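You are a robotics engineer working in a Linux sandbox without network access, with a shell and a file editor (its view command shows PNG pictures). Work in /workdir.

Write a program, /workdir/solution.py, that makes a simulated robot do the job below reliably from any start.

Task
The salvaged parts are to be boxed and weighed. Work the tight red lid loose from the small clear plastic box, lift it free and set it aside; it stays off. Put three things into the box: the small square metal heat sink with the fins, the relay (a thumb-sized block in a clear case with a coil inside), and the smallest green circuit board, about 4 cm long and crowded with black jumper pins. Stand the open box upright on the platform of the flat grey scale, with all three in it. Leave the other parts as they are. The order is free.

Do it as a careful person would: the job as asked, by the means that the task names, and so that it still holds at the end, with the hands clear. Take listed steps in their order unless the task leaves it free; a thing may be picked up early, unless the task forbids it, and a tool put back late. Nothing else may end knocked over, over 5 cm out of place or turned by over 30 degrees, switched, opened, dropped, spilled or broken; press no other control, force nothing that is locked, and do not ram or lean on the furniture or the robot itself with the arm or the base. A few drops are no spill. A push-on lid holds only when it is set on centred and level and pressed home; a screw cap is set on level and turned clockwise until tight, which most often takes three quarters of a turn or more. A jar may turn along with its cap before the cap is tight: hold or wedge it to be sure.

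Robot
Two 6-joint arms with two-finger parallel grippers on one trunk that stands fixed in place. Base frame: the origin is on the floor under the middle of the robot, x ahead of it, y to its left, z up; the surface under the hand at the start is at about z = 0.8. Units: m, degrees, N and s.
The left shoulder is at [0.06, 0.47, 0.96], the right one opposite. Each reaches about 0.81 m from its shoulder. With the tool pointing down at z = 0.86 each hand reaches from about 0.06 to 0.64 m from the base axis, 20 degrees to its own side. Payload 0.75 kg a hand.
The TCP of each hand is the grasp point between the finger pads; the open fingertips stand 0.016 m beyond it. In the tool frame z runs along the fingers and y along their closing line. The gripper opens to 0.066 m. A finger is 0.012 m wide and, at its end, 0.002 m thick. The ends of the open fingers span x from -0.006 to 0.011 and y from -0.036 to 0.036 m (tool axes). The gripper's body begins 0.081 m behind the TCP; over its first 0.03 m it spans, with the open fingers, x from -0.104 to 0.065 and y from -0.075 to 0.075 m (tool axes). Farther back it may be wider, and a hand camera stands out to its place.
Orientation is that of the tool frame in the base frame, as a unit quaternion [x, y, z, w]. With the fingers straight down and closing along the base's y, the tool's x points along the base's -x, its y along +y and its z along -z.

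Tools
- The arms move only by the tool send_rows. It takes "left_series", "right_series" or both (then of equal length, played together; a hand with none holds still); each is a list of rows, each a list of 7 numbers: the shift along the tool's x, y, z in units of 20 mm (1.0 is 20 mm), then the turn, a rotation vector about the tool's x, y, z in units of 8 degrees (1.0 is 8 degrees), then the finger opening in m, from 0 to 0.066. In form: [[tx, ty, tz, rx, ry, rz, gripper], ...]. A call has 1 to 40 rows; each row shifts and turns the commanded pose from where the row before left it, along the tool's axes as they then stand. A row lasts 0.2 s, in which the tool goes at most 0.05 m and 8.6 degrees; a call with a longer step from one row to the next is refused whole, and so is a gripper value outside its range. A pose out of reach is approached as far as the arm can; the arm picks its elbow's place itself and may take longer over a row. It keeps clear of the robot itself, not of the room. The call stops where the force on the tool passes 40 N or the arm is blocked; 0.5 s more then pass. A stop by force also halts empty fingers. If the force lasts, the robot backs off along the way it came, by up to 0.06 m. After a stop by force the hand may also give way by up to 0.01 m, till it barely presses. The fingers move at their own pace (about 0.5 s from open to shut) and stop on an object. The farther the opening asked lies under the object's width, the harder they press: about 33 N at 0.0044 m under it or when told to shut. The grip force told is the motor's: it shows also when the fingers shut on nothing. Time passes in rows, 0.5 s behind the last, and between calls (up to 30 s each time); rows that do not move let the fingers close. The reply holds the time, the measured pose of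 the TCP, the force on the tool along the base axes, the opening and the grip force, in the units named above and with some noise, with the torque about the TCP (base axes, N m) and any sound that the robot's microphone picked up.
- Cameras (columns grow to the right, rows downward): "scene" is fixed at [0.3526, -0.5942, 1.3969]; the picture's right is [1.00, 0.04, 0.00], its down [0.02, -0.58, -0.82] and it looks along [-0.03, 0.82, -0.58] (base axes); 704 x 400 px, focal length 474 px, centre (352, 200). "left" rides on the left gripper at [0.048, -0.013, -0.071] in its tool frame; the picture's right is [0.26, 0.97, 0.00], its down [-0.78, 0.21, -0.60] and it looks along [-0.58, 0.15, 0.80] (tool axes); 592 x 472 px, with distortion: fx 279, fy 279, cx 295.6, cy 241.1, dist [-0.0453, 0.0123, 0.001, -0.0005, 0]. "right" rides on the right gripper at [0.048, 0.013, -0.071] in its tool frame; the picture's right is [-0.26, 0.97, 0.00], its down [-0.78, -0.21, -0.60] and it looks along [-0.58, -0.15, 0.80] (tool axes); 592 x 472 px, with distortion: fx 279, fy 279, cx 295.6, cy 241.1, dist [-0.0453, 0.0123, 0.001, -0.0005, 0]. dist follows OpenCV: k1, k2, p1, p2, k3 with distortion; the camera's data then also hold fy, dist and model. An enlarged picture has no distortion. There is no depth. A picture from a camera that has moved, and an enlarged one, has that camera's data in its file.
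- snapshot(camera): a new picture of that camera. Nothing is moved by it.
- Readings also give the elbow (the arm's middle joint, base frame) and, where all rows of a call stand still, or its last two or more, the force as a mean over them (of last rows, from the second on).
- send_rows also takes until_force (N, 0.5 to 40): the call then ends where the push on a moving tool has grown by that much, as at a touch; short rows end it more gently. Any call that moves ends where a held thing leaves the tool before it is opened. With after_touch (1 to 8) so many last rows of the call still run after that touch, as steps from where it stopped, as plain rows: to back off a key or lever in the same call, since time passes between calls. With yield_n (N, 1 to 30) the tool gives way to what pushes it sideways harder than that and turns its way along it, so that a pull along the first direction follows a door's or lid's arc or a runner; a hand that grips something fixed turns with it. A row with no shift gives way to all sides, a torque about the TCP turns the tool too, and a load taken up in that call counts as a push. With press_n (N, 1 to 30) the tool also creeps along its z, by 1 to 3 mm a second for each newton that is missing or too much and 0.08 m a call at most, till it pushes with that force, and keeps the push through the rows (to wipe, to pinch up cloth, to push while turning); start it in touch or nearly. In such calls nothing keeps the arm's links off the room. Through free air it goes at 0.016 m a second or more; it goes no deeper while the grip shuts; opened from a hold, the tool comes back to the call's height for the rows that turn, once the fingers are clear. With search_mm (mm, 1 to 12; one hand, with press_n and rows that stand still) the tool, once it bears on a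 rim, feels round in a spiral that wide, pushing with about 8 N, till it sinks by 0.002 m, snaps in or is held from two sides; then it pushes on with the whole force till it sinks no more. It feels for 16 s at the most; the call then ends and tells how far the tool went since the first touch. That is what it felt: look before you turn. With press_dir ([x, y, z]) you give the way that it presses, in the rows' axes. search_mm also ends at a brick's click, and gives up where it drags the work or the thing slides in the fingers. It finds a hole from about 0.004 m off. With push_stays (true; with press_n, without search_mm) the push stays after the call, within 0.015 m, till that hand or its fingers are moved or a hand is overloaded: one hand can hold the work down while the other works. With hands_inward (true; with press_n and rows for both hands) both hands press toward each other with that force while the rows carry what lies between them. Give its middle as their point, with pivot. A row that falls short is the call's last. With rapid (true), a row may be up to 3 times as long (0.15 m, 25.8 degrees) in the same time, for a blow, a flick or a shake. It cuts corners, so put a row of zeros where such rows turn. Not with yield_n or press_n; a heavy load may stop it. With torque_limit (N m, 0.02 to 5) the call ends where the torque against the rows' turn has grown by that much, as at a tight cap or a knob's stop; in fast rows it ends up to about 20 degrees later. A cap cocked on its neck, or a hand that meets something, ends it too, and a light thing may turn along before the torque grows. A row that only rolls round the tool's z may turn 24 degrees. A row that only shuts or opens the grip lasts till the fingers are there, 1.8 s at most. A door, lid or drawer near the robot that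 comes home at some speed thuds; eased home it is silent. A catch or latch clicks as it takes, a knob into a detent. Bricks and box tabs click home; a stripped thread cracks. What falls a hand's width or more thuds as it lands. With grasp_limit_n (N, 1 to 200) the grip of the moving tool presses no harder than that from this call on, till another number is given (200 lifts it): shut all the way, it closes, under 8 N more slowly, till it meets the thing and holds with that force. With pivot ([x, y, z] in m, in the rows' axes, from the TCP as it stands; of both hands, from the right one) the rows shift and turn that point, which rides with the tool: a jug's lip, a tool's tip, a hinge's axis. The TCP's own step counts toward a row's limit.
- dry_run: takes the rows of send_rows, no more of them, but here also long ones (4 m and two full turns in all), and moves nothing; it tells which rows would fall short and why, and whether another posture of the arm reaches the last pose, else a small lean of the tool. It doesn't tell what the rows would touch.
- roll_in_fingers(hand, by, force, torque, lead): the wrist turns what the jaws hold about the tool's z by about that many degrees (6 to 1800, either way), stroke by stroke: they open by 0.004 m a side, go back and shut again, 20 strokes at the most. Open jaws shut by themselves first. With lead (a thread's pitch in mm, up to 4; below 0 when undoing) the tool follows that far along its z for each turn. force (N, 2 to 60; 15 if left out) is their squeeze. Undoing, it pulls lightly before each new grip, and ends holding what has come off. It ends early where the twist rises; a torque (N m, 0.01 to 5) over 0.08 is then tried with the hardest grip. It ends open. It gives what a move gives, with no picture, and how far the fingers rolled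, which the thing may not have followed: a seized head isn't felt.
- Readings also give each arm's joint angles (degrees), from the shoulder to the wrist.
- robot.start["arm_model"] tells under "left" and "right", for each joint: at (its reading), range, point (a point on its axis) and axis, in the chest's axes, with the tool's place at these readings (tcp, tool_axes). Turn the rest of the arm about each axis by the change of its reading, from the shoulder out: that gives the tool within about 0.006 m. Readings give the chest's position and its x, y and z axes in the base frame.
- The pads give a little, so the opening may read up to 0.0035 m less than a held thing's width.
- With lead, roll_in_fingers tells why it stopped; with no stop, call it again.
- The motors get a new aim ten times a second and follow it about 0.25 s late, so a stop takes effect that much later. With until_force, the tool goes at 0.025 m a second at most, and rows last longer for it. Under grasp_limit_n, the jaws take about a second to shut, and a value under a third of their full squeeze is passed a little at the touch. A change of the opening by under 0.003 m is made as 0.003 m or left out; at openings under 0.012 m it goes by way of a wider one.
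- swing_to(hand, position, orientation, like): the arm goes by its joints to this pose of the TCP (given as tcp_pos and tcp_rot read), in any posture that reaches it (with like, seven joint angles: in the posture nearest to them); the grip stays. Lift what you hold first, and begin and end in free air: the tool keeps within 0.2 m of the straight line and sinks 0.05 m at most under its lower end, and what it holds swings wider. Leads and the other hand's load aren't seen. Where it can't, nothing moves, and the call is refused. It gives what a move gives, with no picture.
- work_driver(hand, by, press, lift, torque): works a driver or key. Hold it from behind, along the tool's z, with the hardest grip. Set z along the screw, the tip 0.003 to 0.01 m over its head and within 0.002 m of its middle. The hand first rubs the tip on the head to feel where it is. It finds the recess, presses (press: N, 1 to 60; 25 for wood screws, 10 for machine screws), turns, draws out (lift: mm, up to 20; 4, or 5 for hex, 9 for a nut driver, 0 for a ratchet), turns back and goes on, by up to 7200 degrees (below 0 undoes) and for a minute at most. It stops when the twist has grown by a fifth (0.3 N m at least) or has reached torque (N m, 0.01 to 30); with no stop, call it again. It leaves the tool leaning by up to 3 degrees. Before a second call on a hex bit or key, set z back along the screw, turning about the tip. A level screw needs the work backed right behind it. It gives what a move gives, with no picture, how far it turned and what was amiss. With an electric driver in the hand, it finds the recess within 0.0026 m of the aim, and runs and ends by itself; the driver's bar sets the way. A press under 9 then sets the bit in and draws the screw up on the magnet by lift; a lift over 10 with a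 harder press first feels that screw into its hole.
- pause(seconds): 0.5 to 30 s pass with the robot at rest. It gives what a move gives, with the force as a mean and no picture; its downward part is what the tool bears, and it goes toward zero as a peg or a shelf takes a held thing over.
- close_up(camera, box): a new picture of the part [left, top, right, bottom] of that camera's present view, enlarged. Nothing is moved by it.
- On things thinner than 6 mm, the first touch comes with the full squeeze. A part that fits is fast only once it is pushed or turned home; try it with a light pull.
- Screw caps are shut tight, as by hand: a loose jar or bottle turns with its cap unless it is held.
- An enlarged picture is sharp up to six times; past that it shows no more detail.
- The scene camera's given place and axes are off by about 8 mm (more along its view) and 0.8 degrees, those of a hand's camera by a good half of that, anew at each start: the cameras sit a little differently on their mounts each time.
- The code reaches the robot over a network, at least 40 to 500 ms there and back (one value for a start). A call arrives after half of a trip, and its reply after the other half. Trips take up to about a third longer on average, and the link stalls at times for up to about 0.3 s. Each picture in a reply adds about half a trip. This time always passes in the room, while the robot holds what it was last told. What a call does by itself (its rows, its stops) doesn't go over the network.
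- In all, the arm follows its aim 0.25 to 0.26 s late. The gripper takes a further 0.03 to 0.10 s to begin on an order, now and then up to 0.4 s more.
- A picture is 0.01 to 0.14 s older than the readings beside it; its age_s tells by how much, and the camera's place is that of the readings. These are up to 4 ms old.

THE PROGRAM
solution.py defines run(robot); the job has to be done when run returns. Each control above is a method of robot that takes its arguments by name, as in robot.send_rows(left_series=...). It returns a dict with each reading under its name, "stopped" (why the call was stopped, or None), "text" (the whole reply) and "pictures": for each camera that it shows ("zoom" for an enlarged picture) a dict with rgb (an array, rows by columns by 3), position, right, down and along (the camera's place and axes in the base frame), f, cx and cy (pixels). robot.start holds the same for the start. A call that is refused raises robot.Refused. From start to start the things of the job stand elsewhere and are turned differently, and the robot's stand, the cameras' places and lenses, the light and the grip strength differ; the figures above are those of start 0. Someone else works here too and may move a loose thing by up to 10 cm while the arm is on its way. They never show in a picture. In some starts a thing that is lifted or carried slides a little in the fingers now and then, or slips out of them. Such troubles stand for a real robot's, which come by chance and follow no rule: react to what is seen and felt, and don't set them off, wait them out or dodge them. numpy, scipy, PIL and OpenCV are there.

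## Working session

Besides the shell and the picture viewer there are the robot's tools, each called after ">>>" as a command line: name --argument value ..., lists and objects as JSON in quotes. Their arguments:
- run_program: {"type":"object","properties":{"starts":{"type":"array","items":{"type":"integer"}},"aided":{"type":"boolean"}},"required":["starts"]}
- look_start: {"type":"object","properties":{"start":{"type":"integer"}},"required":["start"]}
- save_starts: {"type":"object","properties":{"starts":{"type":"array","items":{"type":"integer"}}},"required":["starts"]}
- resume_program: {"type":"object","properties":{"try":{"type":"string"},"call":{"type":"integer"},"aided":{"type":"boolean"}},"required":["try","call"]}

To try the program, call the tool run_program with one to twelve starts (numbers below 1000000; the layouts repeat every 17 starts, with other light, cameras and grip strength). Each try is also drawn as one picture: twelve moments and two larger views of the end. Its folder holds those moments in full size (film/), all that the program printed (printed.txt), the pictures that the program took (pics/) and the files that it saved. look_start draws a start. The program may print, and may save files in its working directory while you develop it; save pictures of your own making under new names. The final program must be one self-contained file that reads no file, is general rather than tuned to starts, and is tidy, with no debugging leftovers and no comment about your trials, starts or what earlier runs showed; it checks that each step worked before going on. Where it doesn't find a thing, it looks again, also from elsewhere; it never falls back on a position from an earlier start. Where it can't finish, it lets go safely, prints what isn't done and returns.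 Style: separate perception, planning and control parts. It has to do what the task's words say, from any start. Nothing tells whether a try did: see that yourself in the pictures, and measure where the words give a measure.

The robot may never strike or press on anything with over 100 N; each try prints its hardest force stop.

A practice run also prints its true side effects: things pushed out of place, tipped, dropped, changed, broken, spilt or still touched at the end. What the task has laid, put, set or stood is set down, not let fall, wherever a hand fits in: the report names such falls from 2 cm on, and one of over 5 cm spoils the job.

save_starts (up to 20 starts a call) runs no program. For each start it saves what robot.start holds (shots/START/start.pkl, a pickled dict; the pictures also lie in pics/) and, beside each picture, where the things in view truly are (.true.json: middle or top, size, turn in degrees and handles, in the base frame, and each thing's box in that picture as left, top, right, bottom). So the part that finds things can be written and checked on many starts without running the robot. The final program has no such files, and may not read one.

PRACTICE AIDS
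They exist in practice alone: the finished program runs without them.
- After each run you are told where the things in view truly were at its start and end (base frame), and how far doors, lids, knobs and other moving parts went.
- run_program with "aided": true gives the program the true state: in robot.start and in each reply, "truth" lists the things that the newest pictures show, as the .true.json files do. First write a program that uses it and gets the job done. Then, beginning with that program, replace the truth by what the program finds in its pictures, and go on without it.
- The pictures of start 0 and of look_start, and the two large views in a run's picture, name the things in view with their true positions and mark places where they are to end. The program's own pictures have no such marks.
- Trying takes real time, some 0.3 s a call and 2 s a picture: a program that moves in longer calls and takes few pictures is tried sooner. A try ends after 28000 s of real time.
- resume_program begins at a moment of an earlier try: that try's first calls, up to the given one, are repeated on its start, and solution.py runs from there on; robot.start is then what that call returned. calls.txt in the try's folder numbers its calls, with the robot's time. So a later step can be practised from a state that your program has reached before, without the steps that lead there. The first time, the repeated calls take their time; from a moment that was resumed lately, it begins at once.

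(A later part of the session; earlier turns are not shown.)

```bash
cd /workdir && ls && ls dev runs && cat dev/lib1.py
```

```text
dev
pics
runs
shots
solution.py
start0
dev:
a.png
b.png
e1.py
e10.py
e2.py
e3.py
e4.py
e5.py
e6.py
e7.py
e7b.py
e8.py
e9.py
fit2.py
fitfinger.py
fitshape.py
lib0.py
lib1.py
m1.png
m2.png
mont.py
nom.py
ov.py
shape.pkl
show_truth.py

runs:
002_start0
003_start0
003_start15
004_start7
005_start0
005_start1
005_start2
005_start3
005_start4
005_start5
006_start1
007_start1
008_start0
009_start1
010_start1
011_start1
012_start1
013_start13
014_start2
015_start13
016_start13
017_start13
import numpy as np, cv2, json, os, pickle
from scipy.spatial.transform import Rotation as Rot
from scipy.optimize import least_squares
np.set_printoptions(precision=4, suppress=True, linewidth=200)
def log(*a):
    with open('log.txt','a') as f: print(*a,file=f)
def truth(reply):
    return {a['name']:a for a in reply['truth']}
VERB=False
def tr(r):
    T=truth(r) if 'truth' in r else {}
    return ' '.join('%s[%d %d %d y%d t%d]'%(k[-3:],*np.round(np.array(T[k]['centre'])*1000),T[k]['yaw'],T[k]['tilt']) for k in('parts box','lid') if k in T)
def unit(v):
    v=np.asarray(v,float); return v/np.linalg.norm(v)
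def frame(z, y):
    z=unit(z); y=np.array(y,float); y=unit(y-z*(y@z))
    return np.column_stack([np.cross(y,z),y,z])
def turn(v): return Rot.from_rotvec(v).as_matrix()
def rotvec(R): return Rot.from_matrix(R).as_rotvec()
def rz(deg): return turn([0,0,np.radians(deg)])
def pose(p,R=np.eye(3)):
    T=np.eye(4); T[:3,:3]=R; T[:3,3]=p; return T
def inv(T): return pose(-T[:3,:3].T@T[:3,3],T[:3,:3].T)
def app(T,P): return np.asarray(P)@T[:3,:3].T+T[:3,3]
def nudge(T,d): return pose(T[:3,3]+d[:3],turn(d[3:6])@T[:3,:3])
def aim(yaw,pitch,roll=0):
    """tool pointing at heading yaw, pitch below horizontal; roll 0: camera underneath"""
    p=np.radians(pitch)
    return rz(yaw)@frame([np.cos(p),0,-np.sin(p)],[0,1,0])@rz(roll)

class View:
    def __init__(s,pic):
        s.rgb=pic['rgb']; s.f=pic['f']; s.c=np.array([pic['cx'],pic['cy']]); s.dist=pic.get('dist')
        R=Rot.from_matrix(np.column_stack([pic['right'],pic['down'],pic['along']])).as_matrix()
        s.T=pose(pic['position'],R)
    def project(s,P,T=None):
        Q=app(inv(s.T if T is None else T),np.atleast_2d(P))
        z=np.maximum(Q[:,2],1e-3); x=Q[:,0]/z; y=Q[:,1]/z
        if s.dist is not None:
            k1,k2,p1,p2,k3=s.dist; r2=np.minimum(x*x+y*y,3); g=1+k1*r2+k2*r2*r2+k3*r2**3
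            x,y=x*g+2*p1*x*y+p2*(r2+2*x*x), y*g+p1*(r2+2*y*y)+2*p2*x*y
        return np.column_stack([x,y])*s.f+s.c
    def flat(s,uv):
        q=(np.atleast_2d(uv)-s.c)/s.f
        if s.dist is not None: q=cv2.undistortPoints(q[:,None].astype(np.float64),np.eye(3),np.array(s.dist))[:,0]
        return q
    def hit(s,uv,z,T=None):
        T=s.T if T is None else T
        q=s.flat(uv); d=np.c_[q,np.ones(len(q))]@T[:3,:3].T
        return T[:3,3]+d*((z-T[2,3])/d[:,2])[:,None]

FING=np.array([[19.64,22.71,-30],[10.17,0.44,18.31],[0.40,0.08,17.39],[-20.51,5.65,-40]])*1e-3
def finger_line(w,sg,far=1.0):
    D,A,B,C=FING
    P=np.vstack([np.linspace(A+(D-A)*far,A,6),np.linspace(B,B+(C-B)*far,6)])
    P[:,1]=sg*(P[:,1]+w/2); return P
def segd(P,uv):
    A=uv[:-1];E=uv[1:]-A
    t=np.clip(((P[:,None]-A)*E).sum(2)/(E*E).sum(1),0,1)
    return np.linalg.norm(P[:,None]-A-t[...,None]*E,axis=2).min(1)
def calib(v,mount,w):
    g=cv2.GaussianBlur(v.rgb.astype(np.float32).mean(2),(0,0),0.7)
    g4=cv2.resize(g,None,fx=4,fy=4,interpolation=cv2.INTER_CUBIC)
    thr=(np.median(g[60:140,200:400])+np.percentile(g[250:400],20))/2
    cs=cv2.findContours((g4<thr).astype(np.uint8),cv2.RETR_EXTERNAL,cv2.CHAIN_APPROX_NONE)[0]
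    c=(np.vstack([c[:,0] for c in cs if len(c)>1500])+0.5)/4
    pts={}
    for sg in(-1,1):
        tip=v.project([0.002,sg*w/2,0.016],mount)[0]; mid=v.project([0.002,0,0.016],mount)[0][0]
        p=c[np.linalg.norm(c-tip,axis=1)<110]; pts[sg]=p[(p[:,0]-mid)*sg>0][::8]
    def res(d): return np.r_[np.concatenate([segd(pts[sg],v.project(finger_line(w,sg),nudge(mount,d))) for sg in pts]),d[:3]/0.003,d[3:]/0.003]
    d=np.zeros(6)
    for fs in(10,2,.7): d=least_squares(res,d,loss='cauchy',f_scale=fs,x_scale=0.003,max_nfev=25).x
    log('mount',d[:3]*1000,np.degrees(d[3:]),np.median(np.abs(res(d))))
    return nudge(mount,d)
def finger_mask(v,mount,w,grow=6):
    m=np.zeros(v.rgb.shape[:2],np.uint8)
    for sg in(-1,1):
        uv=v.project(finger_line(w,sg),mount)
        a=uv[5]+unit(uv[3]-uv[5])*900; b=uv[6]+unit(uv[9]-uv[6])*900
        cv2.fillPoly(m,[np.int32([a,uv[5],uv[6],b,(a+b)-uv[5]])],1)
        hump=np.array([[x,sg*(w/2+y),z] for x,z in[(0.032,-0.034),(0.038,-0.044),(0.036,-0.06),(0,-0.06),(0,-0.03)] for y in(0.003,0.034)])
        cv2.fillConvexPoly(m,cv2.convexHull(np.int32(v.project(hump,mount))),1)
    return cv2.dilate(m,np.ones((2*grow+1,2*grow+1),np.uint8))>0
def ring(a,b,r,z,n=6):
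    pts=[]
    for k,(sx,sy) in enumerate([(1,1),(-1,1),(-1,-1),(1,-1)]):
        for t in np.linspace(0,np.pi/2,n+1)+k*np.pi/2:
            pts.append([sx*(a-r)+r*np.cos(t),sy*(b-r)+r*np.sin(t),z])
    return np.array(pts)
LID=[np.vstack([ring(.045,.065,.0294,.043),ring(.045,.065,.0294,.0576),ring(.0441,.0641,.0285,.0593),ring(.0421,.0621,.0265,.06)])]+[np.array([[x,sg*y,z] for x in(-.025,.025) for y in (.0631,.0651) for z in (.0335,.0545)]) for sg in (1,-1)]
def sd(hull,P):
    A=hull; E=np.roll(hull,-1,0)-A; n=np.c_[E[:,1],-E[:,0]]; n/=np.linalg.norm(n,axis=1)[:,None]+1e-9
    if ((A.mean(0)-A)*n).sum()>0: n=-n
    return ((P[:,None]-A[None])*n[None]).sum(2).max(1)
def hull(uv): return uv[cv2.convexHull(uv.astype(np.float32),returnPoints=False)[:,0]]
def redpts(v,hide=None):
    im=cv2.GaussianBlur(v.rgb.astype(np.float32),(0,0),.8)
    red=im[...,0]-np.maximum(im[...,1],im[...,2])
    m=((red>0.3*im[...,1]+4)&(im[...,2]>0.6*im[...,1])).astype(np.uint8)
    m=cv2.morphologyEx(m,cv2.MORPH_OPEN,np.ones((3,3)))
    m=((red>0.42*cv2.dilate(red,np.ones((7,7))))&(cv2.dilate(m,np.ones((3,3)))>0)|(cv2.erode(m,np.ones((5,5)))>0)).astype(np.uint8)
    c=max(cv2.findContours(m,cv2.RETR_EXTERNAL,cv2.CHAIN_APPROX_NONE)[0],key=cv2.contourArea)[:,0]
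    H,W=m.shape
    c=c[(c[:,0]>2)&(c[:,1]>2)&(c[:,0]<W-3)&(c[:,1]<H-3)]
    if hide is not None: c=c[~hide[c[:,1],c[:,0]]]
    return c[::3]+0.5
def fit_lid(v,Tcam,Tlid,hide=None,sp=0.008,sr=0.05):
    pts=redpts(v,hide); W=[app(Tlid,P) for P in LID]
    def res(d):
        T=nudge(Tcam,d)
        return np.r_[np.min([sd(hull(v.project(P,T)),pts) for P in W],0)+0.45,d[:3]/sp,d[3:]/sr]
    d=np.zeros(6)
    for fs in(50,6,1.2): d=least_squares(res,d,loss='cauchy',f_scale=fs,x_scale=0.01,max_nfev=30).x
    return nudge(Tcam,d),np.percentile(np.abs(res(d)),[50,90]),pts

class Kin:
    def __init__(s,m,chest):
        s.at=np.array(m['at']); s.rng=np.array(m['range']); s.idx=[0,1,3,4,5,6]
        s.pt=np.array(m['point'])+chest; s.ax=np.array(m['axis'])
        s.T0=pose(np.array(m['tcp'])+chest,Rot.from_matrix(np.array(m['tool_axes']).T).as_matrix())
    def fk(s,q,jac=False):
        T=np.eye(4); pts=[];axs=[]
        for i,a in zip(s.idx,q):
            pts.append(app(T,s.pt[i])); axs.append(T[:3,:3]@unit(s.ax[i]))
            R=turn(unit(s.ax[i])*np.radians(a-s.at[i])); T=T@pose(s.pt[i]-R@s.pt[i],R)
        T=T@s.T0
        if jac: return T,np.array([np.r_[np.cross(a,T[:3,3]-p),a] for p,a in zip(pts,axs)]).T,np.array(pts)
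        return T
    def ik(s,T,q):
        q=np.array(q,float)
        for _ in range(60):
            F,J,_p=s.fk(q,True); e=np.r_[T[:3,3]-F[:3,3],rotvec(T[:3,:3]@F[:3,:3].T)*.2]; J[3:]*=.2
            if np.linalg.norm(e)<1e-4: break
            dq=np.degrees(np.linalg.solve(J.T@J+1e-4*np.eye(6),J.T@e)); q+=dq*min(1,15/np.abs(dq).max())
            q=np.clip(q,s.rng[s.idx,0],s.rng[s.idx,1])
        return q,np.linalg.norm(e)

class Bot:
    def __init__(s, robot):
        s.r=robot; s.last=robot.start; s.cmd={}; s.grip={}; s.nom={}; s.mount={}; s.off={}; s.n=0
        for h in ('left','right'):
            s.cmd[h]=s.read(h); s.grip[h]=s.last[h+'_gripper_width']; s.off[h]=np.zeros(6)
            sg=1 if h=='right' else -1
            s.nom[h]=pose([0.0479,sg*0.0128,-0.0705],frame([-0.5762,-sg*0.1528,0.8029],[-0.7761,-sg*0.2056,-0.5962])); s.mount[h]=s.nom[h]
    def read(s,h): return pose(s.last[h+'_tcp_pos'], Rot.from_quat(s.last[h+'_tcp_rot']).as_matrix())
    def true(s,h): return nudge(s.read(h),s.off[h])
    def rows(s,T0,T,g,n):
        rv=rotvec(T0[:3,:3].T@T[:3,:3])/n; out=[]; Rc=T0[:3,:3]
        for i in range(n):
            out.append([float(v) for v in [*(Rc.T@(T[:3,3]-T0[:3,3])/n/0.02),*(np.degrees(rv)/8),g]]); Rc=Rc@turn(rv)
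        return out
    def count(s,T0,T,step,deg): return int(max(1,np.ceil(np.linalg.norm(T[:3,3]-T0[:3,3])/step),np.ceil(np.degrees(np.linalg.norm(rotvec(T0[:3,:3].T@T[:3,:3])))/deg)))
    def send(s,h,T=None,g=None,step=0.03,deg=7,hold=0,**kw):
        T=s.cmd[h] if T is None else T; g=s.grip[h] if g is None else g
        rows=s.rows(s.cmd[h],T,g,s.count(s.cmd[h],T,step,deg))+[[0,0,0,0,0,0,g]]*hold
        s.last=s.r.send_rows(**{h+'_series':rows},**kw); s.n+=1
        s.cmd[h]=T; s.grip[h]=g; s.report(h)
        if s.last['stopped']: s.cmd[h]=s.read(h)
        return s.last
    def shift(s,h,d,**kw): return s.send(h,nudge(s.cmd[h],np.r_[d,0,0,0]),**kw)
    def goto(s,h,p,R,fix=0,tol=0.001,**kw):
        T=nudge(pose(p,R),-s.off[h]); s.send(h,T,**kw)
        for _ in range(fix):
            e=T[:3,3]-s.read(h)[:3,3]
            if np.linalg.norm(e)<tol: break
            s.shift(h,e)
    def go_on(s,h,p,R=None,fix=0,tol=0.001,**kw):
        """move by the measured error, keeping the present command lead"""
        for _ in range(fix+1):
            t=s.true(h); e=np.array(p)-t[:3,3]
            if _ and np.linalg.norm(e)<tol: break
            s.send(h,nudge(s.cmd[h],np.r_[e,np.zeros(3) if R is None else rotvec(R@t[:3,:3].T)]),**kw)
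    def swing(s,h,p,R,like=None):
        T=nudge(pose(p,R),-s.off[h]); kw={} if like is None else dict(like=[float(v) for v in np.insert(like,2,0)])
        s.last=s.r.swing_to(hand=h,position=T[:3,3].tolist(),orientation=Rot.from_matrix(T[:3,:3]).as_quat().tolist(),**kw); s.cmd[h]=T; s.n+=1; s.report(h)
    def report(s,h):
        T=s.read(h); C=s.cmd[h]; L=s.last
        with open('track.txt','a') as f: print(json.dumps(dict(h=h,T=T.tolist(),C=C.tolist(),q=L[h+'_joint angles'],F=L[h+'_wrist_force'],st=L['stopped'])),file=f)
        log(s.n,h[0],'t%.1f'%L['time_s'],'p',(s.true(h)[:3,3]*1000).round(1),'e',np.round((T-C)[:3,3]*1000,1),np.round(np.degrees(rotvec(T[:3,:3]@C[:3,:3].T)),1),'F',L[h+'_wrist_force'],'w',L[h+'_gripper_width'],L[h+'_finger_force'],'q',[int(a) for a in np.delete(L[h+'_joint angles'],2)] if VERB else '',tr(L),L['stopped'] or '',*[l for l in L['text'].split('\n') if not l.startswith(('left','right','chest','time_s'))])
    def snap(s,h):
        r=s.r.snapshot(camera=h); s.n+=1; v=View(r['pictures'][h]); s.truth=truth(r) if 'truth' in r else None
        if h!='scene': v.tool=v.T@inv(s.nom[h]); v.T=nudge(v.tool,s.off[h])@s.mount[h]
        return v
    def zoom(s,P,half=70,cam='scene',v=None):
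        v=v or View(s.r.start['pictures']['scene']); u,w=v.project(P)[0]; H,W=v.rgb.shape[:2]; hh=half*H/W
        u=np.clip(u,half,W-half); w=np.clip(w,hh,H-hh)
        r=s.r.close_up(camera=cam,box=[int(u-half),int(w-hh),int(u+half),int(w+hh)]); s.n+=1
        if 'truth' in r:
            T=truth(r); log('   truth',tr(r)); s.truth=T
        return View(r['pictures']['zoom'])
    def calib(s,h):
        sg=1 if h=='left' else -1
        s.goto(h,[0.42,sg*0.3,1.12],aim(0,90)); s.goto(h,[0.55,sg*0.3,1.3],aim(0,-17),step=0.045,deg=8.4)
        s.mount[h]=calib(s.snap(h),s.nom[h],0.066)
        s.goto(h,[0.38,sg*0.3,1.05],aim(0,90),step=0.045,deg=8.4)
    def locate(s,h,Tlid):
        v=s.snap(h); hide=finger_mask(v,s.mount[h],s.last[h+'_gripper_width'])
        Tc,q,pts=fit_lid(v,v.T,Tlid,hide); Tt=Tc@inv(s.mount[h])
        s.off[h]=np.r_[Tt[:3,3]-v.tool[:3,3],rotvec(Tt[:3,:3]@v.tool[:3,:3].T)]
        log('  locate',h,(s.off[h][:3]*1000).round(1),np.degrees(s.off[h][3:]).round(1),q.round(2),len(pts),'tool',(Tt[:3,3]*1000).round(1))
        im=(255*(v.rgb[:,:,::-1]/255.)**.7).astype(np.uint8).copy(); im[hide]=im[hide]*.8+[30,0,0]
        for P in LID: cv2.polylines(im,[np.int32((hull(v.project(app(Tlid,P),Tc))-.5)*16)],True,(0,255,0),1,cv2.LINE_AA,4)
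        cv2.imwrite('loc%03d.png'%s.n,im)
def lidpose(t): return pose([t['centre'][0],t['centre'][1],0.8],rz(t['yaw']+90))

def res(*a):
    with open('res.txt','a') as f: print(*a,file=f)
def heard(r): return ' '.join(l[7:] for l in r['text'].split('\n') if l.startswith('heard'))
def rel(r):
    T=truth(r)
    return ' '.join('%s%d/t%d'%(k[-3],round(T[k]['centre'][2]*1000),T[k]['tilt']) for k in('parts box','lid') if k in T)
```

```bash
cd /workdir && cat dev/e10.py && cat dev/show_truth.py && cat dev/mont.py && cat runs/017_start13/res.txt
```

```text
TR=[(35,y,z,st) for z in (22,27,32) for y in (46,52) for st in (0,1)]
def run(robot):
    b=Bot(robot); T=truth(robot.start); L=lidpose(T['lid']); c0=L[:3,3].copy()
    b.calib('left'); b.calib('right')
    for (pitch,y,z,st) in TR:
        T=truth(b.last); L=lidpose(T['lid']); yaw=T['lid']['yaw']
        if T['lid']['centre'][2]>0.852: return
        P=lambda *p: app(L,np.array(p)/1000)
        RL=aim(yaw,pitch); RR=aim(yaw+180,40)
        b.goto('left',P(0,130,130),aim(yaw,55),g=0.066); b.goto('right',P(0,-105,55),RR)
        b.goto('left',P(0,105,55),RL)
        b.locate('left',L); b.locate('right',L); b.go_on('right',P(0,-98,50),RR,fix=1); b.locate('right',L)
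        def state():
            Lb=lidpose(truth(b.last)['parts box']); t=b.true('left')
            return '%s w%.1f f%.0f F%s %s'%((app(inv(Lb),t[:3,3])*1000).round().astype(int),b.last['left_gripper_width']*1000,b.last['left_finger_force'],np.round(b.last['left_wrist_force']).astype(int),rel(b.last))
        b.go_on('left',P(0,85,z),RL,fix=1)
        b.go_on('right',P(0,-70,44),RR,fix=1,step=0.01); b.send('right',g=0,hold=4)
        b.go_on('left',P(0,y,z),RL,step=0.01,fix=1); s0=state()
        for g in ([0.06,0.055,0.05,0.046,0.042,0] if st else [0]):
            b.send('left',g=g,hold=3); hs=heard(b.last)
            if 'pop' in hs: break
        res((pitch,y,z,st),s0,'->',g,state(),hs,(b.last['stopped'] or '')[:30])
        b.send('left',g=0.066,hold=3); hs=heard(b.last)
        b.go_on('left',P(0,110,z+3),RL,step=0.01)
        T=truth(b.last); d=c0-np.array(T['lid']['centre']); s1=rel(b.last)
        b.send('right',g=0.066,hold=3); hs+='|'+heard(b.last)
        b.go_on('right',P(0,-110,55),RR)
        res('                    end',s1,tr(b.last),hs)
        T=truth(b.last); L=lidpose(T['lid'])
        if T['lid']['centre'][2]>0.855: return
        b.goto('left',P(0,110,120),aim(yaw,55))
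        if T['lid']['centre'][2]>0.8515:
            b.goto('left',P(0,0,110),aim(-45,85),g=0.0)
            b.go_on('left',P(0,0,80)); b.shift('left',[0,0,-0.028],step=0.004); res('                    press',tr(b.last),heard(b.last))
            b.goto('left',P(0,0,130),aim(-45,85))
    T=truth(b.last); L=lidpose(T['lid'])
    for p in ((0,42),(-22,0)):
        b.goto('left',P(*p,110),aim(-45,85),g=0.0)
        b.go_on('left',P(*p,82),fix=1); b.shift('left',[0,0,-0.036],step=0.004); res('press',p,tr(b.last),b.last['left_wrist_force'],heard(b.last))
        b.shift('left',[0,0,0.06])
import json,pickle,sys
import numpy as np
for s in range(17):
    d=pickle.load(open(f'shots/{s}/start.pkl','rb'))
    T={}
    for c in ['scene','left','right']:
        for t in json.load(open(f'shots/{s}/pics/000_{c}.true.json'))['things']:
            T.setdefault(t['name'],t)
    print('--',s,'L',d['left_tcp_pos'],'R',d['right_tcp_pos'],'chest',d['chest position'],d['chest axes'][0], 'scenecam',d['pictures']['scene']['position'],d['pictures']['scene']['f'], d['pictures']['left']['f'])
    for n in ['parts box','lid','heat sink','jumper board','clear relay','parts scale']:
        t=T.get(n)
        print('   ',n,t and (t['centre'],t['size'],t['yaw'],t['foot_top_z']))
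    print('    others',[n for n in T if n not in ['parts box','lid','heat sink','jumper board','clear relay','parts scale']])
import sys,cv2,numpy as np,os
out=sys.argv[1]; cols=int(sys.argv[2]); fs=sys.argv[3:]
scale=float(os.environ.get('S','1')); gam=float(os.environ.get('G','1'))
ims=[cv2.imread(f) for f in fs]
ims=[cv2.resize(i,None,fx=scale,fy=scale,interpolation=cv2.INTER_AREA if scale<1 else cv2.INTER_CUBIC) for i in ims]
H=max(i.shape[0] for i in ims); W=max(i.shape[1] for i in ims)
rows=(len(ims)+cols-1)//cols
M=np.zeros((rows*H,cols*W,3),np.uint8)
for k,(i,f) in enumerate(zip(ims,fs)):
    i=(255*(i/255.)**gam).astype(np.uint8)
    p=f.split('/'); lab=(p[-3] if len(p)>2 else '')+'/'+p[-1][:-4]
    cv2.putText(i,lab,(3,12),0,0.4,(0,255,255),1)
    M[k//cols*H:k//cols*H+i.shape[0],k%cols*W:k%cols*W+i.shape[1]]=i
cv2.imwrite(out,M)
(35, 46, 22, 0) [ 0 45 21] w66.0 f0 F[-13   8   6] b827/t0 l852/t0 -> 0 [ 0 55 19] w41.9 f32 F[-10  13   6] b826/t0 l855/t3 pop 
                    end b826/t0 l855/t3 box[422 79 826 y-90 t0] lid[422 80 853 y-90 t0] |
                    press box[423 79 826 y-90 t0] lid[423 79 851 y-91 t0] snap
(35, 46, 22, 1) [ 0 45 22] w66.0 f1 F[-13   8   7] b826/t0 l852/t0 -> 0.055 [-2 50 20] w55.4 f0 F[-12   7   4] b826/t0 l853/t2 pop 
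                    end b826/t0 l854/t2 box[426 78 826 y-91 t0] lid[426 78 853 y-91 t0] |
                    press box[427 78 826 y-91 t0] lid[427 78 851 y-91 t0] snap
(35, 52, 22, 0) [ 0 52 21] w66.0 f0 F[-12   8   5] b826/t0 l851/t0 -> 0 [ 0 55 20] w42.9 f32 F[-10   9   6] b826/t0 l851/t0  
                    end b826/t0 l851/t0 box[428 78 826 y-91 t0] lid[428 78 851 y-91 t0] |
(35, 52, 22, 1) [ 0 51 21] w66.0 f0 F[-13   8   5] b826/t0 l851/t0 -> 0 [ 0 54 20] w42.9 f31 F[-2  2  1] b826/t0 l851/t0  
                    end b826/t0 l851/t0 box[430 78 826 y-92 t0] lid[430 78 851 y-91 t0] |
(35, 46, 27, 0) [-2 45 27] w66.0 f0 F[-14   9   8] b826/t0 l851/t0 -> 0 [-1 56 24] w42.6 f33 F[-7 11  5] b827/t0 l853/t2 pop 
                    end b826/t0 l854/t2 box[434 76 826 y-91 t0] lid[434 76 853 y-91 t0] |
                    press box[434 75 826 y-91 t0] lid[435 75 851 y-91 t0] snap
(35, 46, 27, 1) [ 0 45 27] w65.7 f0 F[-13   8   8] b826/t0 l852/t0 -> 0 [-1 54 25] w43.6 f32 F[0 4 0] b826/t0 l851/t0  
                    end b826/t0 l851/t0 box[440 72 826 y-91 t0] lid[440 72 851 y-91 t0] |
(35, 52, 27, 0) [ 0 51 27] w65.7 f0 F[-13   8   6] b826/t0 l851/t0 -> 0 [-1 55 26] w43.6 f33 F[-8  9  5] b826/t0 l851/t0  
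                    end b826/t0 l851/t0 box[442 71 826 y-91 t0] lid[442 71 851 y-91 t0] |
(35, 52, 27, 1) [-1 51 26] w65.3 f0 F[-14   7   6] b826/t0 l851/t0 -> 0 [-2 55 24] w43.6 f31 F[-2  6  4] b826/t0 l851/t0  
                    end b826/t0 l851/t0 box[445 71 826 y-93 t0] lid[445 71 851 y-93 t0] |
(35, 46, 32, 0) [ 0 47 31] w65.7 f0 F[-14  10   6] b826/t0 l851/t0 -> 0 [ 1 56 28] w43.9 f33 F[-3 10  4] b826/t0 l851/t0  
                    end b826/t0 l851/t0 box[446 71 826 y-92 t0] lid[446 71 851 y-92 t0] |
(35, 46, 32, 1) [ 0 46 31] w66.0 f0 F[-17  10   7] b826/t0 l851/t0 -> 0 [ 0 56 28] w43.9 f32 F[3 1 0] b826/t0 l851/t0  
                    end b826/t0 l851/t0 box[451 68 826 y-92 t0] lid[451 68 851 y-92 t0] |
(35, 52, 32, 0) [ 0 50 32] w66.0 f0 F[-14   8   6] b826/t0 l851/t0 -> 0 [ 0 56 31] w44.2 f33 F[-10  10   5] b826/t0 l851/t0  
                    end b826/t0 l851/t0 box[452 67 826 y-92 t0] lid[452 67 851 y-92 t0] |
(35, 52, 32, 1) [-1 51 32] w66.0 f0 F[-14   9   6] b826/t0 l852/t0 -> 0 [-2 56 31] w44.2 f32 F[-10   7   4] b826/t0 l851/t0  
                    end b826/t0 l851/t0 box[455 68 826 y-92 t0] lid[455 68 851 y-92 t0] |
press (0, 42) box[457 67 826 y-93 t1] lid[457 67 852 y-93 t1] [0.6, 0.7, 37.9] 
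press (-22, 0) box[460 67 826 y-90 t0] lid[460 67 851 y-90 t0] [-0.4, -0.7, 37.7] 
```

View /workdir/start0/pics/000_scene.png

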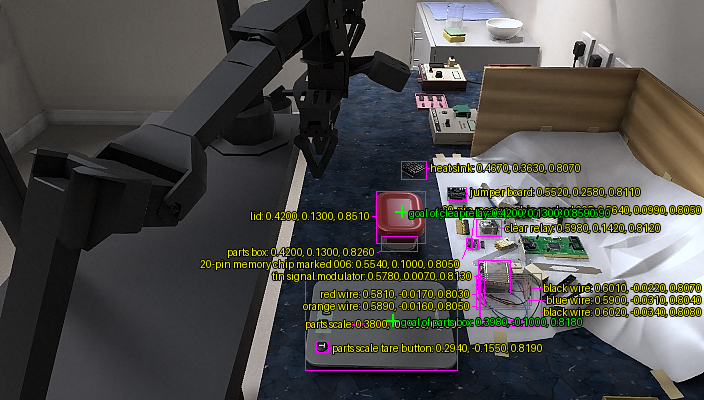

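```bash
cd /workdir && python3 dev/show_truth.py | grep -v others | cut -c1-220; ls runs/017_start13 runs/017_start13/pics | head -40
```

```text
-- 0 L [0.3164, 0.2746, 1.1295] R [0.2885, -0.0314, 1.0724] chest [-0.0001, 0.0, 0.9602] [1.0, -0.0002, 0.0] scenecam [ 0.3526 -0.5942  1.3969] 474.5 279.0
    parts box ([0.42, 0.13, 0.826], [0.122, 0.082, 0.053], -90.0, [0.8, 0.853])
    lid ([0.42, 0.13, 0.851], [0.13, 0.09, 0.017], -90.0, [0.843, 0.86])
    heat sink ([0.467, 0.363, 0.807], [0.04, 0.04, 0.014], 131.0, [0.8, 0.814])
    jumper board ([0.552, 0.258, 0.811], [0.039, 0.027, 0.019], 176.0, [0.802, 0.821])
    clear relay ([0.598, 0.142, 0.812], [0.026, 0.04, 0.021], -83.0, [0.802, 0.823])
    parts scale ([0.38, -0.1, 0.809], [0.17, 0.22, 0.018], -90.0, [0.8, 0.818])
-- 1 L [0.3187, 0.1544, 1.0381] R [0.2796, -0.0763, 1.0784] chest [0.0001, -0.0001, 0.9599] [1.0, -0.0002, 0.0] scenecam [ 0.6989 -0.5138  1.4818] 468.9 279.0
    parts box ([0.42, 0.03, 0.826], [0.122, 0.082, 0.053], -90.0, [0.8, 0.853])
    lid ([0.42, 0.03, 0.851], [0.13, 0.09, 0.017], -90.0, [0.843, 0.86])
    heat sink ([0.489, 0.22, 0.807], [0.04, 0.04, 0.014], 37.0, [0.8, 0.814])
    jumper board ([0.573, 0.151, 0.811], [0.039, 0.027, 0.019], -113.0, [0.802, 0.821])
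    clear relay ([0.598, 0.042, 0.812], [0.026, 0.04, 0.021], -83.0, [0.802, 0.823])
    parts scale ([0.38, -0.2, 0.809], [0.17, 0.22, 0.018], -90.0, [0.8, 0.818])
-- 2 L [0.3677, 0.1995, 1.0383] R [0.2786, -0.0817, 1.0952] chest [0.0001, -0.0001, 0.96] [1.0, -0.0002, 0.0] scenecam [ 0.8539 -0.0334  1.5915] 467.4 279.0
    parts box ([0.42, 0.08, 0.826], [0.122, 0.082, 0.053], -90.0, [0.8, 0.853])
    lid ([0.42, 0.08, 0.851], [0.13, 0.09, 0.017], -90.0, [0.843, 0.86])
    heat sink ([0.431, 0.198, 0.807], [0.04, 0.04, 0.014], 117.0, [0.8, 0.814])
    jumper board ([0.553, 0.2, 0.811], [0.039, 0.027, 0.019], -88.0, [0.802, 0.821])
    clear relay ([0.598, 0.092, 0.812], [0.026, 0.04, 0.021], -83.0, [0.802, 0.823])
    parts scale ([0.38, -0.15, 0.809], [0.17, 0.22, 0.018], -90.0, [0.8, 0.818])
-- 3 L [0.2817, 0.2152, 1.1487] R [0.3506, -0.0494, 1.0365] chest [-0.0001, 0.0001, 0.96] [1.0, -0.0002, 0.0] scenecam [0.8336 0.1344 1.6066] 460.5 279.0
    parts box ([0.42, 0.08, 0.826], [0.122, 0.082, 0.053], -90.0, [0.8, 0.853])
    lid ([0.42, 0.08, 0.851], [0.13, 0.09, 0.017], -90.0, [0.843, 0.86])
    heat sink ([0.351, 0.24, 0.807], [0.04, 0.04, 0.014], 150.0, [0.8, 0.814])
    jumper board ([0.546, 0.208, 0.811], [0.039, 0.027, 0.019], 58.0, [0.802, 0.821])
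    clear relay ([0.598, 0.092, 0.812], [0.026, 0.04, 0.021], -83.0, [0.802, 0.823])
    parts scale ([0.38, -0.15, 0.809], [0.17, 0.22, 0.018], -90.0, [0.8, 0.818])
-- 4 L [0.295, 0.197, 1.0957] R [0.3431, -0.0878, 1.0376] chest [-0.0, 0.0001, 0.9601] [1.0, -0.0002, 0.0] scenecam [0.8526 0.2028 1.5773] 467.0 279.0
    parts box ([0.42, 0.08, 0.826], [0.122, 0.082, 0.053], -90.0, [0.8, 0.853])
    lid ([0.42, 0.08, 0.851], [0.13, 0.09, 0.017], -90.0, [0.843, 0.86])
    heat sink ([0.374, 0.247, 0.807], [0.04, 0.04, 0.014], -154.0, [0.8, 0.814])
    jumper board ([0.571, 0.187, 0.811], [0.039, 0.027, 0.019], -93.0, [0.802, 0.821])
    clear relay ([0.598, 0.092, 0.812], [0.026, 0.04, 0.021], -83.0, [0.802, 0.823])
    parts scale ([0.38, -0.15, 0.809], [0.17, 0.22, 0.018], -90.0, [0.8, 0.818])
-- 5 L [0.3951, 0.3017, 1.0731] R [0.2857, -0.0471, 1.0611] chest [0.0, 0.0, 0.9601] [1.0, 0.0, 0.0] scenecam [0.6439 0.4764 1.6122] 536.6 279.0
    parts box ([0.47, 0.08, 0.826], [0.122, 0.082, 0.053], -90.0, [0.8, 0.853])
    lid ([0.47, 0.08, 0.851], [0.13, 0.09, 0.017], -90.0, [0.843, 0.86])
    heat sink ([0.403, 0.288, 0.807], [0.04, 0.04, 0.014], -16.0, [0.8, 0.814])
    jumper board ([0.583, 0.205, 0.811], [0.039, 0.027, 0.019], -70.0, [0.802, 0.821])
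    clear relay ([0.648, 0.092, 0.812], [0.026, 0.04, 0.021], -83.0, [0.802, 0.823])
    parts scale ([0.43, -0.15, 0.809], [0.17, 0.22, 0.018], -90.0, [0.8, 0.818])
-- 6 L [0.2734, 0.2255, 1.156] R [0.3492, -0.0583, 1.0368] chest [0.0001, 0.0, 0.96] [1.0, -0.0002, 0.0] scenecam [0.7273 0.4783 1.5638] 468.9 279.0
    parts box ([0.42, 0.13, 0.826], [0.122, 0.082, 0.053], -90.0, [0.8, 0.853])
    lid ([0.42, 0.13, 0.851], [0.13, 0.09, 0.017], -90.0, [0.843, 0.86])
    heat sink ([0.476, 0.286, 0.807], [0.04, 0.04, 0.014], -134.0, [0.8, 0.814])
    jumper board ([0.554, 0.245, 0.811], [0.039, 0.027, 0.019], 166.0, [0.802, 0.821])
    clear relay ([0.598, 0.142, 0.812], [0.026, 0.04, 0.021], -83.0, [0.802, 0.823])
    parts scale ([0.38, -0.1, 0.809], [0.17, 0.22, 0.018], -90.0, [0.8, 0.818])
-- 7 L [0.3954, 0.2276, 1.039] R [0.3398, -0.1, 1.0377] chest [0.0001, 0.0001, 0.9602] [1.0, -0.0002, 0.0] scenecam [ 0.9136 -0.42    1.409 ] 506.5 279.0
    parts box ([0.47, 0.08, 0.826], [0.122, 0.082, 0.053], -90.0, [0.8, 0.853])
    lid ([0.47, 0.08, 0.851], [0.13, 0.09, 0.017], -90.0, [0.843, 0.86])
    heat sink ([0.487, 0.32, 0.807], [0.04, 0.04, 0.014], -131.0, [0.8, 0.814])
    jumper board ([0.595, 0.212, 0.811], [0.039, 0.027, 0.019], -119.0, [0.802, 0.821])
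    clear relay ([0.648, 0.092, 0.812], [0.026, 0.04, 0.021], -83.0, [0.802, 0.823])
    parts scale ([0.43, -0.15, 0.809], [0.17, 0.22, 0.018], -90.0, [0.8, 0.818])
-- 8 L [0.3661, 0.2022, 1.0388] R [0.3294, -0.1282, 1.0386] chest [0.0001, -0.0001, 0.9601] [1.0, 0.0, 0.0] scenecam [ 0.8631 -0.3778  1.469 ] 491.8 279.0
    parts box ([0.42, 0.03, 0.826], [0.122, 0.082, 0.053], -90.0, [0.8, 0.853])
    lid ([0.42, 0.03, 0.851], [0.13, 0.09, 0.017], -90.0, [0.843, 0.86])
    heat sink ([0.335, 0.219, 0.807], [0.04, 0.04, 0.014], -47.0, [0.8, 0.814])
    jumper board ([0.542, 0.16, 0.811], [0.039, 0.027, 0.019], 102.0, [0.802, 0.821])
    clear relay ([0.598, 0.042, 0.812], [0.026, 0.04, 0.021], -83.0, [0.802, 0.823])
    parts scale ([0.38, -0.2, 0.809], [0.17, 0.22, 0.018], -90.0, [0.8, 0.818])
-- 9 L [0.3764, 0.3266, 1.1058] R [0.2883, -0.0287, 1.0373] chest [0.0001, 0.0002, 0.9601] [1.0, 0.0, 0.0] scenecam [ 0.4986 -0.573   1.4192] 469.3 279.0
    parts box ([0.42, 0.13, 0.826], [0.122, 0.082, 0.053], -90.0, [0.8, 0.853])
    lid ([0.42, 0.13, 0.851], [0.13, 0.09, 0.017], -90.0, [0.843, 0.86])
    heat sink ([0.343, 0.358, 0.807], [0.04, 0.04, 0.014], -147.0, [0.8, 0.814])
    jumper board ([0.552, 0.216, 0.811], [0.039, 0.027, 0.019], 103.0, [0.802, 0.821])
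    clear relay ([0.598, 0.142, 0.812], [0.026, 0.04, 0.021], -83.0, [0.802, 0.823])
    parts scale ([0.38, -0.1, 0.809], [0.17, 0.22, 0.018], -90.0, [0.8, 0.818])
-- 10 L [0.2941, 0.1974, 1.1168] R [0.3453, -0.0798, 1.0379] chest [-0.0, 0.0001, 0.9601] [1.0, 0.0, 0.0] scenecam [ 0.7688 -0.4964  1.9021] 549.5 279.0
    parts box ([0.42, 0.08, 0.826], [0.122, 0.082, 0.053], -90.0, [0.8, 0.853])
    lid ([0.42, 0.08, 0.851], [0.13, 0.09, 0.017], -90.0, [0.843, 0.86])
    heat sink ([0.405, 0.228, 0.807], [0.04, 0.04, 0.014], 146.0, [0.8, 0.814])
    jumper board ([0.557, 0.192, 0.811], [0.039, 0.027, 0.019], 10.0, [0.802, 0.821])
    clear relay ([0.598, 0.092, 0.812], [0.026, 0.04, 0.021], -83.0, [0.802, 0.823])
    parts scale ([0.38, -0.15, 0.809], [0.17, 0.22, 0.018], -90.0, [0.8, 0.818])
-- 11 L [0.3996, 0.3178, 1.0394] R [0.2895, -0.009, 1.0369] chest [0.0, 0.0001, 0.9599] [1.0, -0.0002, 0.0] scenecam [ 0.8708 -0.0748  1.651 ] 520.8 279.0
    parts box ([0.47, 0.13, 0.826], [0.122, 0.082, 0.053], -90.0, [0.8, 0.853])
    lid ([0.47, 0.13, 0.851], [0.13, 0.09, 0.017], -90.0, [0.843, 0.86])
    heat sink ([0.444, 0.362, 0.807], [0.04, 0.04, 0.014], 55.0, [0.8, 0.814])
    jumper board ([0.599, 0.253, 0.811], [0.039, 0.027, 0.019], 120.0, [0.802, 0.821])
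    clear relay ([0.648, 0.142, 0.812], [0.026, 0.04, 0.021], -83.0, [0.802, 0.823])
    parts scale ([0.43, -0.1, 0.809], [0.17, 0.22, 0.018], -90.0, [0.8, 0.818])
-- 12 L [0.3907, 0.3386, 1.0908] R [0.2888, -0.0213, 1.0369] chest [0.0001, 0.0001, 0.96] [1.0, -0.0002, 0.0] scenecam [ 0.8914 -0.1319  1.6233] 535.6 279.0
    parts box ([0.47, 0.13, 0.826], [0.122, 0.082, 0.053], -90.0, [0.8, 0.853])
    lid ([0.47, 0.13, 0.851], [0.13, 0.09, 0.017], -90.0, [0.843, 0.86])
    heat sink ([0.401, 0.382, 0.807], [0.04, 0.04, 0.014], 166.0, [0.8, 0.814])
    jumper board ([0.617, 0.232, 0.811], [0.039, 0.027, 0.019], -104.0, [0.802, 0.821])
    clear relay ([0.648, 0.142, 0.812], [0.026, 0.04, 0.021], -83.0, [0.802, 0.823])
    parts scale ([0.43, -0.1, 0.809], [0.17, 0.22, 0.018], -90.0, [0.8, 0.818])
-- 13 L [0.4573, 0.3528, 1.0386] R [0.3499, -0.0549, 1.037] chest [0.0, -0.0, 0.9599] [1.0, -0.0002, 0.0] scenecam [0.8453 0.4955 1.4916] 502.8 279.0
    parts box ([0.42, 0.08, 0.826], [0.122, 0.082, 0.053], -90.0, [0.8, 0.853])
    lid ([0.42, 0.08, 0.851], [0.13, 0.09, 0.017], -90.0, [0.843, 0.86])
    heat sink ([0.421, 0.323, 0.807], [0.04, 0.04, 0.014], 51.0, [0.8, 0.814])
    jumper board ([0.56, 0.223, 0.811], [0.039, 0.027, 0.019], 60.0, [0.802, 0.821])
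    clear relay ([0.598, 0.092, 0.812], [0.026, 0.04, 0.021], -83.0, [0.802, 0.823])
    parts scale ([0.38, -0.15, 0.809], [0.17, 0.22, 0.018], -90.0, [0.8, 0.818])
-- 14 L [0.3116, 0.1692, 1.0767] R [0.3265, -0.1371, 1.0382] chest [0.0, 0.0001, 0.9602] [1.0, 0.0, 0.0] scenecam [0.7337 0.4819 1.5022] 513.1 279.0
    parts box ([0.42, -0.02, 0.826], [0.122, 0.082, 0.053], -90.0, [0.8, 0.853])
    lid ([0.42, -0.02, 0.851], [0.13, 0.09, 0.017], -90.0, [0.843, 0.86])
    heat sink ([0.382, 0.253, 0.807], [0.04, 0.04, 0.014], -175.0, [0.8, 0.814])
    jumper board ([0.537, 0.071, 0.811], [0.039, 0.027, 0.019], -87.0, [0.802, 0.821])
    clear relay ([0.598, -0.008, 0.812], [0.026, 0.04, 0.021], -83.0, [0.802, 0.823])
    parts scale ([0.38, -0.25, 0.809], [0.17, 0.22, 0.018], -90.0, [0.8, 0.818])
-- 15 L [0.2767, 0.2216, 1.1566] R [0.349, -0.0597, 1.0368] chest [-0.0002, -0.0001, 0.96] [1.0, -0.0002, 0.0] scenecam [0.9392 0.5211 1.4209] 532.9 279.0
    parts box ([0.47, 0.08, 0.826], [0.122, 0.082, 0.053], -90.0, [0.8, 0.853])
    lid ([0.47, 0.08, 0.851], [0.13, 0.09, 0.017], -90.0, [0.843, 0.86])
    heat sink ([0.457, 0.337, 0.807], [0.04, 0.04, 0.014], -13.0, [0.8, 0.814])
    jumper board ([0.616, 0.184, 0.811], [0.039, 0.027, 0.019], 102.0, [0.802, 0.821])
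    clear relay ([0.648, 0.092, 0.812], [0.026, 0.04, 0.021], -83.0, [0.802, 0.823])
    parts scale ([0.43, -0.15, 0.809], [0.17, 0.22, 0.018], -90.0, [0.8, 0.818])
-- 16 L [0.3524, 0.2249, 1.0748] R [0.3458, -0.0759, 1.0375] chest [-0.0001, 0.0001, 0.9602] [1.0, 0.0, 0.0] scenecam [ 0.752  -0.4718  1.4546] 492.2 279.0
    parts box ([0.42, 0.08, 0.826], [0.122, 0.082, 0.053], -90.0, [0.8, 0.853])
    lid ([0.42, 0.08, 0.851], [0.13, 0.09, 0.017], -90.0, [0.843, 0.86])
    heat sink ([0.406, 0.277, 0.807], [0.04, 0.04, 0.014], -99.0, [0.8, 0.814])
    jumper board ([0.555, 0.197, 0.811], [0.039, 0.027, 0.019], 22.0, [0.802, 0.821])
    clear relay ([0.598, 0.092, 0.812], [0.026, 0.04, 0.021], -83.0, [0.802, 0.823])
    parts scale ([0.38, -0.15, 0.809], [0.17, 0.22, 0.018], -90.0, [0.8, 0.818])
runs/017_start13:
calls.txt
film
film.png
loc012.png
loc013.png
loc015.png
loc036.png
loc037.png
loc040.png
loc062.png
loc063.png
loc066.png
loc083.png
loc084.png
loc087.png
loc109.png
loc110.png
loc113.png
loc134.png
loc135.png
loc138.png
loc160.png
loc161.png
loc164.png
loc181.png
loc182.png
loc185.png
loc207.png
loc208.png
loc211.png
loc228.png
loc229.png
loc232.png
loc254.png
loc255.png
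loc258.png
loc275.png
loc276.png
loc279.png
```

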